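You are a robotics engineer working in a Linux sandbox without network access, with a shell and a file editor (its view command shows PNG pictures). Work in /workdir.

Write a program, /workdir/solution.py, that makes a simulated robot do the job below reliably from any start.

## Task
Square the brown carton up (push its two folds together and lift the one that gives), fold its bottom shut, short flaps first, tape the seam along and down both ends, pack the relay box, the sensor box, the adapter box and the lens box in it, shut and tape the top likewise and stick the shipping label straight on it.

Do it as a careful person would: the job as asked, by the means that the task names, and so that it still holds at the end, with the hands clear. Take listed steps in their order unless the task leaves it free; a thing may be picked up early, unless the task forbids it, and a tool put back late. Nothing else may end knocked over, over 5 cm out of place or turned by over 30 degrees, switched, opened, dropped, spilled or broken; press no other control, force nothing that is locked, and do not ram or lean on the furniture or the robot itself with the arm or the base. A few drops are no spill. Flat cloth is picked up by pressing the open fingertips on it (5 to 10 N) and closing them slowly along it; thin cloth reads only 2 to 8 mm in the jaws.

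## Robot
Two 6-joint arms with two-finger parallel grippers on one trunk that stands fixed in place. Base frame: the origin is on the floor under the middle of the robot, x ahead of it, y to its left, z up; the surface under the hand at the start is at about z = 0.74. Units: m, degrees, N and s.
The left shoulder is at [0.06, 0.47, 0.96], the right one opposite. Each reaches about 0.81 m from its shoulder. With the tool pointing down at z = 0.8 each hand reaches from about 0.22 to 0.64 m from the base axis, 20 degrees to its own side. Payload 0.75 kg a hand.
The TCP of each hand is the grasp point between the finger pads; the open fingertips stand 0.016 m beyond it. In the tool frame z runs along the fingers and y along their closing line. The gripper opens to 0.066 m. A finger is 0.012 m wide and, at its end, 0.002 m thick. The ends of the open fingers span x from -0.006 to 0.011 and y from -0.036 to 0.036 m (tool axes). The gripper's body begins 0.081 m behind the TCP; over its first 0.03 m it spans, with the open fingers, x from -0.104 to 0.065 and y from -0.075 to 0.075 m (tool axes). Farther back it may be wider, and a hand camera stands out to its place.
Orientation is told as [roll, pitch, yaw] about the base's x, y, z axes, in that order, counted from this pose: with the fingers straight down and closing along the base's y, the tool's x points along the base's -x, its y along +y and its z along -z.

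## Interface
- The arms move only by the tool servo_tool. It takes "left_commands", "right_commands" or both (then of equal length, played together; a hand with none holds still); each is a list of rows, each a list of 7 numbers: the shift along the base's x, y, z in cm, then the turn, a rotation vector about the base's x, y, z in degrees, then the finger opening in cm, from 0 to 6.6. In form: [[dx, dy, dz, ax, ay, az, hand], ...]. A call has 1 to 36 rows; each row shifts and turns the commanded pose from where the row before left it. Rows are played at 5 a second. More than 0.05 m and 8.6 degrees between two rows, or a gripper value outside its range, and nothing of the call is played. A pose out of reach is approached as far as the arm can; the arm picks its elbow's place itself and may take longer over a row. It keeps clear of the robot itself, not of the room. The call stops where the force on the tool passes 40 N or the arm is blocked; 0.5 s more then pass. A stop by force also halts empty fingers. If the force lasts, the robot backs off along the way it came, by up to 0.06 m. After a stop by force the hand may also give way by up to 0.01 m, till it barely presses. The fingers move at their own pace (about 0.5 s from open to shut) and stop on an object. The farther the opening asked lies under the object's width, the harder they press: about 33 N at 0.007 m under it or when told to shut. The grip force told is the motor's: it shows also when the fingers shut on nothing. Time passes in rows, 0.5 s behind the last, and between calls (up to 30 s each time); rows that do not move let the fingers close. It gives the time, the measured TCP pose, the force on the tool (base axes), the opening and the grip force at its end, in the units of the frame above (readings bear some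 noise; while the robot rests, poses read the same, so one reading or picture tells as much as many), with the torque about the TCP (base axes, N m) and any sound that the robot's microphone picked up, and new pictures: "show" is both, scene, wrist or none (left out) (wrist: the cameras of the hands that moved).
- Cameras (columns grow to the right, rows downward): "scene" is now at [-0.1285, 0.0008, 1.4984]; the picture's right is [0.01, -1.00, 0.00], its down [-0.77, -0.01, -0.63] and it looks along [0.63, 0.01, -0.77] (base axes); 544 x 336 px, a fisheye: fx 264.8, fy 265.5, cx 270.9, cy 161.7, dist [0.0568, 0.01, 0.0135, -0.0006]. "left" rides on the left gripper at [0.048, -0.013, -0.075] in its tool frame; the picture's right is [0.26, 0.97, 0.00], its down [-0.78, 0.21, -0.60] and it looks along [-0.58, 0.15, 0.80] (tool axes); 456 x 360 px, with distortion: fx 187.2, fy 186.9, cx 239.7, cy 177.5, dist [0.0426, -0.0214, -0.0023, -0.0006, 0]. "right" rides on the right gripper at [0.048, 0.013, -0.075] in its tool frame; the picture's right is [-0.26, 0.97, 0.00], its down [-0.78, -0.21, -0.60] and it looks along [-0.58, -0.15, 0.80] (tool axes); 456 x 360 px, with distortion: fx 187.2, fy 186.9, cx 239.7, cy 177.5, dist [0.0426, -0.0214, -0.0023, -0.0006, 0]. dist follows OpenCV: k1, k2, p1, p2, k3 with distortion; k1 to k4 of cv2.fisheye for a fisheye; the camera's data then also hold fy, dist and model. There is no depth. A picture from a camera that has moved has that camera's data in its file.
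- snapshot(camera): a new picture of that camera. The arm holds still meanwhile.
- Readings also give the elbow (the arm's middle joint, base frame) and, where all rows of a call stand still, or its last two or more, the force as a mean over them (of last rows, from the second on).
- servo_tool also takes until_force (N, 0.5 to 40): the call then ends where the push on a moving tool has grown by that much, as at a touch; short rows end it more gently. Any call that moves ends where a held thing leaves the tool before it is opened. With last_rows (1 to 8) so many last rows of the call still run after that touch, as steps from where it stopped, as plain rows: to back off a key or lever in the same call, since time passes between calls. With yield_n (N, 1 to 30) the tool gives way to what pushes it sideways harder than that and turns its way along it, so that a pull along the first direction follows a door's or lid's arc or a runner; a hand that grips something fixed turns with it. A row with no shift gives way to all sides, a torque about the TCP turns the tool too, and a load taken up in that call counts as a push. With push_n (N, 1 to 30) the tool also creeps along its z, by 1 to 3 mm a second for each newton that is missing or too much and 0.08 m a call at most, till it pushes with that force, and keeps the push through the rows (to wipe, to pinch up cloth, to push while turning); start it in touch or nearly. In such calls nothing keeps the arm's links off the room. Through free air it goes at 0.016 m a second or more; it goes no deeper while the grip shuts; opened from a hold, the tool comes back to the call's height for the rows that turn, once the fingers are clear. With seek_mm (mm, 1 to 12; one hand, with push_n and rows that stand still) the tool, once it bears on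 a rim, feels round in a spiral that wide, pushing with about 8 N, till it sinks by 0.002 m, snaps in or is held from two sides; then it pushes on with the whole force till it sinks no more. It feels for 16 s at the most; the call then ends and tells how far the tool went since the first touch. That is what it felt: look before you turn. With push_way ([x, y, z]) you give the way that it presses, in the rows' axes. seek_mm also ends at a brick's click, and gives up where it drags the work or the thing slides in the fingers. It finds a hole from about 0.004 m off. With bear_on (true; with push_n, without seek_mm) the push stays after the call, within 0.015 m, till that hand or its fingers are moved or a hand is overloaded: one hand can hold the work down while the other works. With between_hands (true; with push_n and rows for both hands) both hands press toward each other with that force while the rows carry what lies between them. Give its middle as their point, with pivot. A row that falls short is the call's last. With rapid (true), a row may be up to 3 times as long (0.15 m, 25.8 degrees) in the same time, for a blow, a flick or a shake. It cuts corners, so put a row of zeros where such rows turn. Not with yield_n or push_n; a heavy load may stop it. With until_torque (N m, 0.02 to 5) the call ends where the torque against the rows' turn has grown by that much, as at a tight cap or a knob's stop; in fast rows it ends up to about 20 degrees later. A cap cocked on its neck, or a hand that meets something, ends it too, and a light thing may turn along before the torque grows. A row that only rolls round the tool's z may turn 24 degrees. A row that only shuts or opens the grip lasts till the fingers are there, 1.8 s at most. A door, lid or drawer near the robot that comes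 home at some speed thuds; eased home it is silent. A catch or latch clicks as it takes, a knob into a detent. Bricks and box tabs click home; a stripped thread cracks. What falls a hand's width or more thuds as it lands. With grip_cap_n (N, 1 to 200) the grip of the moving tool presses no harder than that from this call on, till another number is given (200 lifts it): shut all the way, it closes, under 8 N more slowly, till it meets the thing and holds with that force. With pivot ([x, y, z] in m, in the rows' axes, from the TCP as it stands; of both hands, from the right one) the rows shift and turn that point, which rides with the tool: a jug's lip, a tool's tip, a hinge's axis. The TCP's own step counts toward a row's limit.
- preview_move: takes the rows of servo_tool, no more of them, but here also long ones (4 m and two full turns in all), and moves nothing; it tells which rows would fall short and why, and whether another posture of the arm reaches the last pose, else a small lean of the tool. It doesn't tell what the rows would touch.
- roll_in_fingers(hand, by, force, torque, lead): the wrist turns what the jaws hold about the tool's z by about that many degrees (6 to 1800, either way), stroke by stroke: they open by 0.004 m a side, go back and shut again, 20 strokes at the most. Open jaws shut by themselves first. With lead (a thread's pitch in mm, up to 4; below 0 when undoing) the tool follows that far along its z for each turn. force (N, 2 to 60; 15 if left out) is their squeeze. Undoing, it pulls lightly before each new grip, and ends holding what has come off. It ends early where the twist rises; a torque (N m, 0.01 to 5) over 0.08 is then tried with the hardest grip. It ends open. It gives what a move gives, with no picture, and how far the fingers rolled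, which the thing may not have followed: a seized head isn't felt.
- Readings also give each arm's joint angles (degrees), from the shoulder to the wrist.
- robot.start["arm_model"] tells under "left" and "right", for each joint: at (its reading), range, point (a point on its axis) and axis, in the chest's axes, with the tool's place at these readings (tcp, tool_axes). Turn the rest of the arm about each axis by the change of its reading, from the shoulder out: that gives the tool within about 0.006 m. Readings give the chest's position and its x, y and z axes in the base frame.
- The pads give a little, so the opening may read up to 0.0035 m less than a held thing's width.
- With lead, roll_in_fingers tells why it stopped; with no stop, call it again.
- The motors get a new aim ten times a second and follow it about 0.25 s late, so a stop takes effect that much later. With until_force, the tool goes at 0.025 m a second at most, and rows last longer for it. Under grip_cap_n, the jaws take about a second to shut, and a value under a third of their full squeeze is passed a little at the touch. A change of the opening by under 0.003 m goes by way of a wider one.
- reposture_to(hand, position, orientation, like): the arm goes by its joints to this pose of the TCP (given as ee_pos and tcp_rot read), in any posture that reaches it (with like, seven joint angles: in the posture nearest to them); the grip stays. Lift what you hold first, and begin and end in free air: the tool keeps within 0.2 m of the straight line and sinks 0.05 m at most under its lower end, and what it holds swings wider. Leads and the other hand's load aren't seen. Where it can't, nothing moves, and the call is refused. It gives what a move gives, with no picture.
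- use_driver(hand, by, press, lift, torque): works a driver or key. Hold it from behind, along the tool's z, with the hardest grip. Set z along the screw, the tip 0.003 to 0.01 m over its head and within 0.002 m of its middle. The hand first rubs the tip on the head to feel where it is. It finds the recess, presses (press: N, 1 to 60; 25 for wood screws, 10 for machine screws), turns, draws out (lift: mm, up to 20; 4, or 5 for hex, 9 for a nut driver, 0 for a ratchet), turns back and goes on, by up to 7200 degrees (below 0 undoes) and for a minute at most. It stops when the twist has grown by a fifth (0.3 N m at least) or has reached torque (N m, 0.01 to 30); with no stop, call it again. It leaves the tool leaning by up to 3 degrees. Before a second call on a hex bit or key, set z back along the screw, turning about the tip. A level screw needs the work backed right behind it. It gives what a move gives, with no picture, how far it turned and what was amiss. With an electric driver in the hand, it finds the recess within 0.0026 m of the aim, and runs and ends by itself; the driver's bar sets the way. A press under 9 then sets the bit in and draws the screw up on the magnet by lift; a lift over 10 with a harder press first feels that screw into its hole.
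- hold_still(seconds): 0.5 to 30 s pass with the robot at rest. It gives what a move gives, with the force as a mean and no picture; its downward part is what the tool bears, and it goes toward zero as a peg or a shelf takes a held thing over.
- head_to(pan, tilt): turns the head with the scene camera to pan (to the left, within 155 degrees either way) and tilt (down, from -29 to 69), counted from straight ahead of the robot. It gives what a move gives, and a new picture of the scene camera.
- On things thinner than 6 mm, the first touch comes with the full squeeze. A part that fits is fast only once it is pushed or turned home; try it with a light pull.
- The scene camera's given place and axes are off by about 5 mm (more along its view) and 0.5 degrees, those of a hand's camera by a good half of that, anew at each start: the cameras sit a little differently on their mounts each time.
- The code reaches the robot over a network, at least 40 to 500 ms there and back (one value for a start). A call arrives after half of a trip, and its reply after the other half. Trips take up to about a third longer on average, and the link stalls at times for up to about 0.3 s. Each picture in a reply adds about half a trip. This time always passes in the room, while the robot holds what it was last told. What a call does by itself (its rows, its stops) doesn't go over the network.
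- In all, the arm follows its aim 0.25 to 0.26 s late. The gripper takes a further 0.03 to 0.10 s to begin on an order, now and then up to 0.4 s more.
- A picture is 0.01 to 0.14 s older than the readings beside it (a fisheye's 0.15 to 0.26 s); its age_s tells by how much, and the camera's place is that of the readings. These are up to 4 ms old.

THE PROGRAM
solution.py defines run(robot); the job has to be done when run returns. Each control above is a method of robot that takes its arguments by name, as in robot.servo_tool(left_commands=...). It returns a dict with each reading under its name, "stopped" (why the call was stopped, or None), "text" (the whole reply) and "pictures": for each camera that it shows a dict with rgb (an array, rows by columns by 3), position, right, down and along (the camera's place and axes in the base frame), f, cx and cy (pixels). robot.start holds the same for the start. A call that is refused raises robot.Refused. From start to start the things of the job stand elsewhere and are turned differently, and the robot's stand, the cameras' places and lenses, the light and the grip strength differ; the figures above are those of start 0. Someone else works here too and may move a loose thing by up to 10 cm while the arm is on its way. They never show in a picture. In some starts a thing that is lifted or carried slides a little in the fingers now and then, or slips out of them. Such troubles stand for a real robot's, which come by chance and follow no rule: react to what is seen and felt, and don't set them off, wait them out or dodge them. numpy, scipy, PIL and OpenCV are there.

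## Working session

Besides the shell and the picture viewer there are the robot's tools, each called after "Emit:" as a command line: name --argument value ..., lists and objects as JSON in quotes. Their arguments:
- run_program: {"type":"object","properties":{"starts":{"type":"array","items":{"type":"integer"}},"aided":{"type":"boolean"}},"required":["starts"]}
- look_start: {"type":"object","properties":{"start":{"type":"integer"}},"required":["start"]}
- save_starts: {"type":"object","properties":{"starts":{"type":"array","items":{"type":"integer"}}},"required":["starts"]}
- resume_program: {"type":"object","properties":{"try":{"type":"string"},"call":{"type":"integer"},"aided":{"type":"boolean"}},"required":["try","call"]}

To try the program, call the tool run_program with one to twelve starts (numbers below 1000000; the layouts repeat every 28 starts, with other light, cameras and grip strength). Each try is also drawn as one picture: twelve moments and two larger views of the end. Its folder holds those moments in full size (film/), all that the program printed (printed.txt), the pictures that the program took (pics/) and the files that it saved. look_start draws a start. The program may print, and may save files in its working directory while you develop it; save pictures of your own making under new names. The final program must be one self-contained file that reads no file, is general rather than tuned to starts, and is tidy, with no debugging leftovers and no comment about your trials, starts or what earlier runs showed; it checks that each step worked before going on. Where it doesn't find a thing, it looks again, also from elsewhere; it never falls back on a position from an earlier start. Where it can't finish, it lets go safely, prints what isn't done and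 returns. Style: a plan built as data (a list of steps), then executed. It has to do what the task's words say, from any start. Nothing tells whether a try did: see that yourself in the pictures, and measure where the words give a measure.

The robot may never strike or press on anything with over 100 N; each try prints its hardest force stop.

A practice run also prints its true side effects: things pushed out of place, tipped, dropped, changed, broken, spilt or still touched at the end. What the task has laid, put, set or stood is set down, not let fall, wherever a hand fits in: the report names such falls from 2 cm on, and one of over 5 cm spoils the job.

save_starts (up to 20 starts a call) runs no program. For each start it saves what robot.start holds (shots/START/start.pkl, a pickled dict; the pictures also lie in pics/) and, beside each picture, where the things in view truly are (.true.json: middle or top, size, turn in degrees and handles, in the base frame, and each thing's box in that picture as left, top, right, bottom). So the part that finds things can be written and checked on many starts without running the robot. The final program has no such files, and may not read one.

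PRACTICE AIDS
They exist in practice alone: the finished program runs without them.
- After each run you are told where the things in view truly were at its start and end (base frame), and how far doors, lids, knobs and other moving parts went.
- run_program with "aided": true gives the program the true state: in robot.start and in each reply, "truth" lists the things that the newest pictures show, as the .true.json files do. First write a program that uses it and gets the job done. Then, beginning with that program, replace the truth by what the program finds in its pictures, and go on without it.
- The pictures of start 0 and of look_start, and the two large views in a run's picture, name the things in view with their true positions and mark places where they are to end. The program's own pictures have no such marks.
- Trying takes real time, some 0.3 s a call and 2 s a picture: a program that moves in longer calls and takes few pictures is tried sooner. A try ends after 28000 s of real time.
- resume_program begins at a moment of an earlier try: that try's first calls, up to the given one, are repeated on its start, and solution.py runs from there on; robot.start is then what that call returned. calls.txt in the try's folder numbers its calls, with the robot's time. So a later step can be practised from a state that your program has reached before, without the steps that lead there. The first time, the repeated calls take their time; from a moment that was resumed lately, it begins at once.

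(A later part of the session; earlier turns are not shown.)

```bash
cd /workdir && wc src/*.py && cat src/a_geometry.py src/b_arms.py
```

```text
  159   602  4412 src/a_geometry.py
  305  1822 15232 src/b_arms.py
  244  1687 12677 src/c_vision.py
  108   659  4721 src/d_things.py
  135   896  7062 src/e_survey.py
  339  2228 17226 src/f_carton.py
  176   982  8218 src/g_tape.py
  129   732  5794 src/h_pack.py
   74   427  3832 src/i_label.py
   76   368  3014 src/k_plan.py
 1745 10403 82188 total
"""Squares a flat carton up, closes and tapes its bottom, packs four boxes, seals the top and labels it.

The job is the list PLAN at the end of this file. Each step looks, acts and checks its result.
Poses are 4 x 4 matrices in the base frame; lengths are in m, angles in degrees, forces in N.
"""
import itertools
import re

import cv2
import numpy as np
from scipy.spatial.transform import Rotation

X, Y, Z = np.eye(3)
HANDS = ("left", "right")
SIDE = {"left": 1.0, "right": -1.0}
DOWN = np.diag([-1.0, 1.0, -1.0])
TIP = np.array([0.0025, 0.0, 0.016])
OPEN = 0.066
TABLE = 0.74


class Trouble(Exception):
    """A step did not give what it should."""


class Stopped(Trouble):
    """The robot broke a move off."""


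def expect(holds, otherwise):
    if not holds:
        raise Trouble(otherwise)


# ---------------------------------------------------------------- geometry

def unit(v):
    v = np.asarray(v, float)
    return v / np.linalg.norm(v, axis=-1, keepdims=True)


def sin(degrees):
    return np.sin(np.radians(degrees))


def cos(degrees):
    return np.cos(np.radians(degrees))


def wrap(degrees, period=360.0):
    return (degrees + period / 2) % period - period / 2


def from_rotvec(v):
    return Rotation.from_rotvec(np.radians(v)).as_matrix()


def rot(axis, degrees):
    return from_rotvec(unit(axis) * degrees)


def rotvec(R):
    return np.degrees(Rotation.from_matrix(R).as_rotvec())


def axes(z, x=None, y=None):
    """The rotation with this z whose x, or y, lies nearest to the one given."""
    z = unit(z)
    if x is None:
        x = np.cross(y, z)
    x = unit(x - np.dot(x, z) * z)
    return np.column_stack([x, np.cross(z, x), z])


def pose(p=(0, 0, 0), R=np.eye(3)):
    T = np.eye(4)
    T[:3, :3], T[:3, 3] = R, p
    return T


def level(x, y, yaw, z=TABLE):
    return pose([x, y, z], rot(Z, yaw))


def yaw_of(T):
    return np.degrees(np.arctan2(T[1, 0], T[0, 0]))


def inv(T):
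    return np.linalg.inv(T)


def at(T, points):
    return np.asarray(points, float) @ T[:3, :3].T + T[:3, 3]


def shifted(T, by):
    return pose(T[:3, 3] + by, T[:3, :3])


def turned(T, point, axis, degrees):
    R = rot(axis, degrees)
    return pose(point + R @ (T[:3, 3] - point), R @ T[:3, :3])


def between(A, B, s):
    R = from_rotvec(s * rotvec(B[:3, :3] @ A[:3, :3].T)) @ A[:3, :3]
    return pose(A[:3, 3] + s * (B[:3, 3] - A[:3, 3]), R)


def apart(A, B):
    """How far two poses are from each other: a length and an angle."""
    return np.linalg.norm(B[:3, 3] - A[:3, 3]), np.linalg.norm(rotvec(B[:3, :3] @ A[:3, :3].T))


def near(A, B, length, angle):
    far, turn = apart(A, B)
    return far < length and turn < angle


class Prism:
    """A convex body: a polygon, given counter-clockwise, drawn out along the z of its pose."""

    def __init__(self, polygon, low, high, T=np.eye(4), colour=None):
        polygon, self.colour = np.asarray(polygon, float), colour
        rings = [at(T, np.c_[polygon, np.full(len(polygon), z)]) for z in (low, high)]
        self.corners = np.vstack(rings)
        self.edges = [(a, b) for ring in rings for a, b in zip(ring, np.roll(ring, -1, 0))] + list(zip(*rings))
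< truncated lines 200-238 >
...AY_PER_LEVER = np.array([0, 2.2, 0, 0, 0, 0])
    SAG_PER_LEVER = np.array([0, 2.7, 1.5, 0, 0, 0])
    GIVE = np.array([0.4, 0.3, 0.2, 0.8, 0.5, 1.0])
    WRIST = np.array([0, 0, -0.216])
    BALLS = np.array([[0, 0, -0.05, 0.025], [0, -0.045, -0.125, 0.035], [0, 0.045, -0.125, 0.035],
                      [-0.075, 0, -0.145, 0.038], [0.046, 0, -0.091, 0.024], [0, 0, -0.17, 0.045]])

    def __init__(self, name, start):
        model, chest = start["arm_model"][name], np.array(start["chest position"])
        self.name = name
        self.zero = np.array(model["at"])[self.JOINTS]
        self.range = np.array(model["range"])[self.JOINTS]
        self.points = np.array(model["point"])[self.JOINTS] + chest
        self.axes = unit(np.array(model["axis"])[self.JOINTS])
        self.shoulder = self.points[1]
        R = Rotation.from_matrix(np.array(model["tool_axes"]).T).as_matrix()
        self.tool = pose(np.array(model["tcp"]) + chest + R @ TIP, R)
        self.offset = np.zeros(6)
        self.carry()
        self.read(start)
        self.grip = min(OPEN, self.gap)
        self.restart()

    def carry(self, thing=None, balls=(), weight=0.0, middle=(0, 0, 0), contact=(0, 0, 0)):
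        """Notes what the hand holds: its bulk, its weight, and the point with which it presses."""
        self.holds, self.load, self.weight = thing, np.reshape(balls, (-1, 4)), weight
        self.middle, self.contact = np.array(middle, float), np.array(contact, float)

    def read(self, reply):
        name = self.name
        R = Rotation.from_euler("xyz", reply[name + "_tcp_rot"], degrees=True).as_matrix() @ DOWN
        self.reading = pose(np.array(reply[name + "_ee_pos"]) + R @ TIP, R)
        self.q = self.ik(self.reading, np.array(reply[name + "_joint angles"])[self.JOINTS], 2)[0] + self.offset
        self.now = self.fk(self.q)
        self.gap = reply[name + "_finger_gap"]

    def restart(self):
        """Goes on from where the hand is, as the robot does after a stop."""
        self.slip, self.push = np.zeros(6), np.zeros(3)
        self.command, self.goal, self.aim = self.fk(self.lead(self.q)), self.now.copy(), self.q.copy()

    def chain(self, q):
        turns = from_rotvec(self.axes * (q - self.zero)[:, None])
        T, ways, points = np.eye(4), [], []
        for R, way, point in zip(turns, self.axes, self.points):
            ways.append(T[:3, :3] @ way)
            points.append(at(T, point))
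            T = T @ pose(point - R @ point, R)
        return T @ self.tool, np.array(ways), np.array(points)

    def fk(self, q):
        return self.chain(q)[0]

    def ik(self, T, q, rounds=40, free_wrist=False):
        """Joint angles for a pose, from q on, and by how much they miss it."""
        limits = self.range + [1, -1]
        if free_wrist:
            limits[3:] = -720, 720
        for _ in range(rounds):
            now, ways, points = self.chain(q)
            miss = np.r_[T[:3, 3] - now[:3, 3], 0.2 * np.radians(rotvec(T[:3, :3] @ now[:3, :3].T))]
            if np.linalg.norm(miss) < 5e-5:
                break
            J = np.vstack([np.cross(ways, now[:3, 3] - points).T, 0.2 * ways.T])
            step = np.degrees(J.T @ np.linalg.solve(J @ J.T + 5e-5 * np.eye(6), miss))
            q = np.clip(q + step * min(1.0, 20 / np.abs(step).max()), *limits.T)
        return q, np.linalg.norm(miss)

    def posture(self, T, bend=1):
        """The same without a first guess, with the wrist bent to the given side."""
        q = self.ik(T, np.array([35, 20, 100, 0, 60, 0.0]), 80, free_wrist=True)[0]
        if wrap(q[4]) * bend < 0:
            q = q * [1, 1, 1, 1, -1, 1] + [0, 0, 0, 180, 0, 180]
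        return self.ik(T, np.clip(wrap(q), *(self.range + [1, -1]).T))

    def stretch(self, T):
        return np.linalg.norm(at(T, self.WRIST) - self.shoulder)

    def balls(self, q):
        """Balls that cover the forearm, the hand and its load: rows of x, y, z and radius."""
        T, _, points = self.chain(q)
        tips = [[0, side * self.grip / 2, -0.01, 0.01] for side in (-1, 1)]
        hand = np.vstack([tips, self.BALLS, self.load])
        forearm = np.linspace(points[2], points[4], 6)
        return np.vstack([np.c_[at(T, hand[:, :3]), hand[:, 3]], np.c_[forearm, np.full(6, 0.04)]])

    def levers(self, q):
        """Each joint's lever for the weight of the hand."""
        T, ways, points = self.chain(q)
        return np.cross(ways, at(T, [0, 0, -0.126]) - points)[:, 2]

    def lead(self, q):
        """The angles to ask for so that sag, load and friction leave the joints at q."""
        lever = self.levers(q)
        play = self.PLAY + self.PLAY_PER_LEVER * np.abs(lever)
        T, ways, points = self.chain(q)
        give = self.GIVE * (np.cross(ways, at(T, self.contact) - points) @ self.push
                            + np.cross(ways, at(T, self.middle) - points)[:, 2] * self.weight)
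        return q - self.offset + self.SAG_PER_LEVER * lever + self.slip * play + give

    def command_for(self, q):
        self.slip, self.aim = np.clip(self.slip + (q - self.aim) / 0.06, -1, 1), q
        return self.fk(self.lead(q)) @ pose(-TIP)

    def row(self, q=None):
        """The next row for servo_tool, which takes the joints to q."""
        old = self.command @ pose(-TIP)
        new = old if q is None else self.command_for(q)
        far, angle = apart(old, new)
        new = between(old, new, min(1.0, 0.049 / max(far, 1e-9), 8.5 / max(angle, 1e-9)))
        self.command = new @ pose(TIP)
        shift, turn = new[:3, 3] - old[:3, 3], rotvec(new[:3, :3] @ old[:3, :3].T)
        return [float(v) for v in (*(100 * shift), *turn, min(6.6, 100 * self.grip))]

    def take_back(self, rows):
        """Goes on from where the hand is, after these rows were left out."""
        T = self.command @ pose(-TIP)
        for row in reversed(rows):
            T = pose(T[:3, 3] - np.array(row[:3]) / 100, from_rotvec(row[3:6]).T @ T[:3, :3])
        self.restart()
        self.command = T @ pose(TIP)


def within_reach(arm, T, limit=0.59):
    """The pose, leant toward the shoulder as far as it takes for the arm to reach it."""
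    axis = np.cross(Z, arm.shoulder - T[:3, 3])
    leant = [turned(T, T[:3, 3], axis, lean) for lean in range(0, 60, 2)]
    return next((U for U in leant if arm.stretch(U) < limit), leant[-1])


def finger_corners(grip):
    """Points on the bulging side of the two wedge-shaped fingers."""
    return np.array([(0.008 + 0.35 * back, side * (grip / 2 + outer * (0.002 + 0.36 * back)), -back)
                     for back in np.arange(0, 0.09, 0.012) for side in (-1, 1) for outer in (0, 1)])


def leg(step=0.03, rows=1, **aims):
    """A straight piece of a move.

    For either hand it may give the pose to end at (left), the opening (left_grip) and
    the force to put on what the hand touches (left_push). A hand not named holds still.
    """
    return dict(aims, step=step, rows=rows)


class Rig:
    """The robot: straight moves, moves through free air, pictures and sounds."""

    ROWS_PER_CALL = 36
    MARGIN = 0.025

    def __init__(self, robot):
        self.robot, self.readings = robot, dict(robot.start)
        self.arms = {hand: Arm(hand, self.readings) for hand in HANDS}
        self.left, self.right = self.arms["left"], self.arms["right"]
        self.mounts = {camera: np.eye(4) for camera in ("scene", *HANDS)}
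        self.whites, self.things, self.sounds = {}, [], ""

    def take(self, reply):
        self.readings.update(reply)
        self.sounds += " ".join(line for line in reply["text"].split("\n") if line.startswith("heard"))
        for arm in self.arms.values():
            arm.read(self.readings)
        return reply

    def heard(self, word):
        return word in self.sounds

    def wait(self, seconds):
        self.take(self.robot.hold_still(seconds=seconds))

    def look(self, camera):
        """A new picture, with the place at which its camera truly is."""
        view = View(self.take(self.robot.snapshot(camera=camera))["pictures"][camera])
        if camera in HANDS:
            view.T = self.arms[camera].now @ inv(self.arms[camera].reading) @ view.T
        view.T = view.T @ self.mounts[camera]
        if camera not in self.whites:
            self.whites[camera] = view.table_colour()
        view.balance(self.whites[camera])
        return view

    def play(self, rows):
        """Has the robot play rows. A row that falls short ends its call; if only by a little, the rest follows."""
        self.sounds, shortfalls = "", 0
        while any(rows.values()):
            commands = {hand + "_commands": part[:self.ROWS_PER_CALL] for hand, part in rows.items()}
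            reply = self.take(self.robot.servo_tool(**commands))
            if reply["stopped"]:
                for hand in rows:
                    self.arms[hand].restart()
                raise Stopped(f"a move was stopped ({reply['stopped'].split(' (the')[0]})")
            short = re.search(r"out of reach.*\(row (\d+):.*short by ([\d.]+) m and ([\d.]+) degrees", reply["text"])
            rows = {hand: part[int(short[1]) if short else self.ROWS_PER_CALL:] for hand, part in rows.items()}
            shortfalls += bool(short)
            if short and (float(short[2]) > 0.009 or float(short[3]) > 5 or shortfalls > 5):
                for hand, part in rows.items():
                    self.arms[hand].take_back(part)
                raise Stopped("a hand could not follow its way")

    def go(self, *legs):
        """Moves the hands along straight legs."""
        rows = {hand: [] for hand in HANDS if any(key.startswith(hand) for part in legs for key in part)}
        for part in legs:
            count = part["rows"]
            for hand in rows:
                far, angle = apart(self.arms[hand].goal, part.get(hand, self.arms[hand].goal))
                count = max(count, int(np.ceil(max(far / part["step"], angle / 5.5) - 1e-6)))
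            for hand in rows:
                arm = self.arms[hand]
                arm.grip = part.get(hand + "_grip", arm.grip)
                if hand not in part and hand + "_push" not in part:
                    rows[hand] += [arm.row()] * count
                    continue
                start, end = arm.goal, part.get(hand, arm.goal)
                pushes = np.linspace(arm.push, part.get(hand + "_push", np.zeros(3)), count + 1)
                for k in range(1, count + 1):
                    arm.push = pushes[k]
                    q, miss = arm.ik(between(start, end, k / count), arm.aim)
                    if miss > .002 or np.abs(q - arm.aim).max() > 25: note("IK", hand, round(miss, 4), q.round(), once=1)  #D
                    rows[hand].append(arm.row(q))
                arm.goal = end
        self.play(rows)

    def insist(self, *legs):
        """The same, but where friction stops the move, it is taken up again from there."""
        for _ in range(2):
            try:
                return self.go(*legs)
            except Stopped:
                hand = next(hand for hand in HANDS if hand in legs[0])
                nearest = np.argmin([apart(self.arms[hand].now, part[hand])[0] for part in legs])
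                legs = legs[nearest:]
        return self.go(*legs)

    def clearance(self, hand, q, other=None):
        """How far an arm at q is from the table, the things on it and the other arm."""
        partner = self.right if hand == "left" else self.left
        balls, others = self.arms[hand].balls(q), partner.balls(partner.aim if other is None else other)
        points = balls[:, :3]
        gaps = [points[:, 2] - TABLE, (np.linalg.norm(points[:, None] - others[:, :3], axis=2) - others[:, 3]).min(1)]
        gaps += [thing.distance(points) for thing in self.things if thing is not self.arms[hand].holds]
        return (np.min(gaps, 0) - balls[:, 3]).min()

    def route(self, hand, q):
        """A way by the joints to q, arched as far as it takes to keep clear."""
        start, shares, best = self.arms[hand].aim, np.linspace(0, 1, 17), None
        ends = [self.clearance(hand, end) - 0.003 for end in (start, q)]
        wanted = np.minimum(self.MARGIN, np.minimum(ends[0] + 0.1 * shares, ends[1] + 0.1 * shares[::-1]))
        for lift, swing in itertools.product((0, 8, 16, 26, 36), (0, -15, -30)):
            way = start + np.outer(shares, q - start) + np.outer(sin(180 * shares), [swing, -lift, 0, 0, 0, 0])
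            room = min(self.clearance(hand, point) - least for point, least in zip(way, wanted))
            if best is None or room > best[0]:
                best = room, way
            if room >= 0:
                break
        if best[0] < 0 or lift or swing: note("route", hand, lift, swing, round(best[0], 3), np.round(ends, 3))  #D
        return best[1]

    def travel(self, hand, T, bend=1, grip=None):
        """Takes a hand through free air to a pose."""
        arm = self.arms[hand]
        q, miss = arm.posture(T, bend)
        if miss > .002: note("IK travel", hand, round(miss, 4), q.round())  #D
        expect(miss < 0.02, f"the {hand} hand cannot reach where it has to go")
        arm.grip, arm.push = arm.grip if grip is None else grip, np.zeros(3)
        way = self.route(hand, q)
        spans = [apart(arm.fk(a), arm.fk(b)) + (np.abs(b - a).max(),) for a, b in zip(way, way[1:])]
        times = np.r_[0, np.cumsum(np.max(np.array(spans) / [0.038, 7.0, 10.0], 1) + 1e-6)]
        moments = np.linspace(0, times[-1], int(times[-1]) + 2)[1:]
        arm.goal = arm.fk(q)
        self.play({hand: [arm.row(np.array([np.interp(t, times, joint) for joint in way.T])) for t in moments]})
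        if not near(arm.now, arm.goal, 0.008, 3) or np.abs(arm.q - q).max() > 30:
            note("resync", hand, np.round(apart(arm.now, arm.goal), 3), arm.q.round(), q.round())  #D
            self.reposture(hand, q)

    def reposture(self, hand, q):
        """Has the robot itself take an arm to q, which also brings its command and ours together again."""
        arm = self.arms[hand]
        T = arm.command_for(q)
        angles = Rotation.from_matrix(T[:3, :3] @ DOWN).as_euler("xyz", degrees=True)
        try:
            self.take(self.robot.reposture_to(hand=hand, position=T[:3, 3].tolist(), orientation=angles.tolist(),
                                              like=np.insert(q, 2, 0).tolist()))
        except self.robot.Refused as refusal:
            raise Trouble(f"the {hand} arm cannot get into its posture") from refusal
        arm.command, arm.goal = T @ pose(TIP), arm.fk(q)

    def lift(self, by, *hands):
        self.go(leg(**{hand: shifted(self.arms[hand].goal, Z * by) for hand in hands}))

    def park(self, *hands):
        """Takes hands to the side, where they hide nothing from the scene camera."""
        for hand in hands:
            side = SIDE[hand]
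            self.travel(hand, pose([0.30, 0.34 * side - 0.04, 1.04], rot(X, -25 * side) @ rot(Z, -45 * side) @ DOWN))
```

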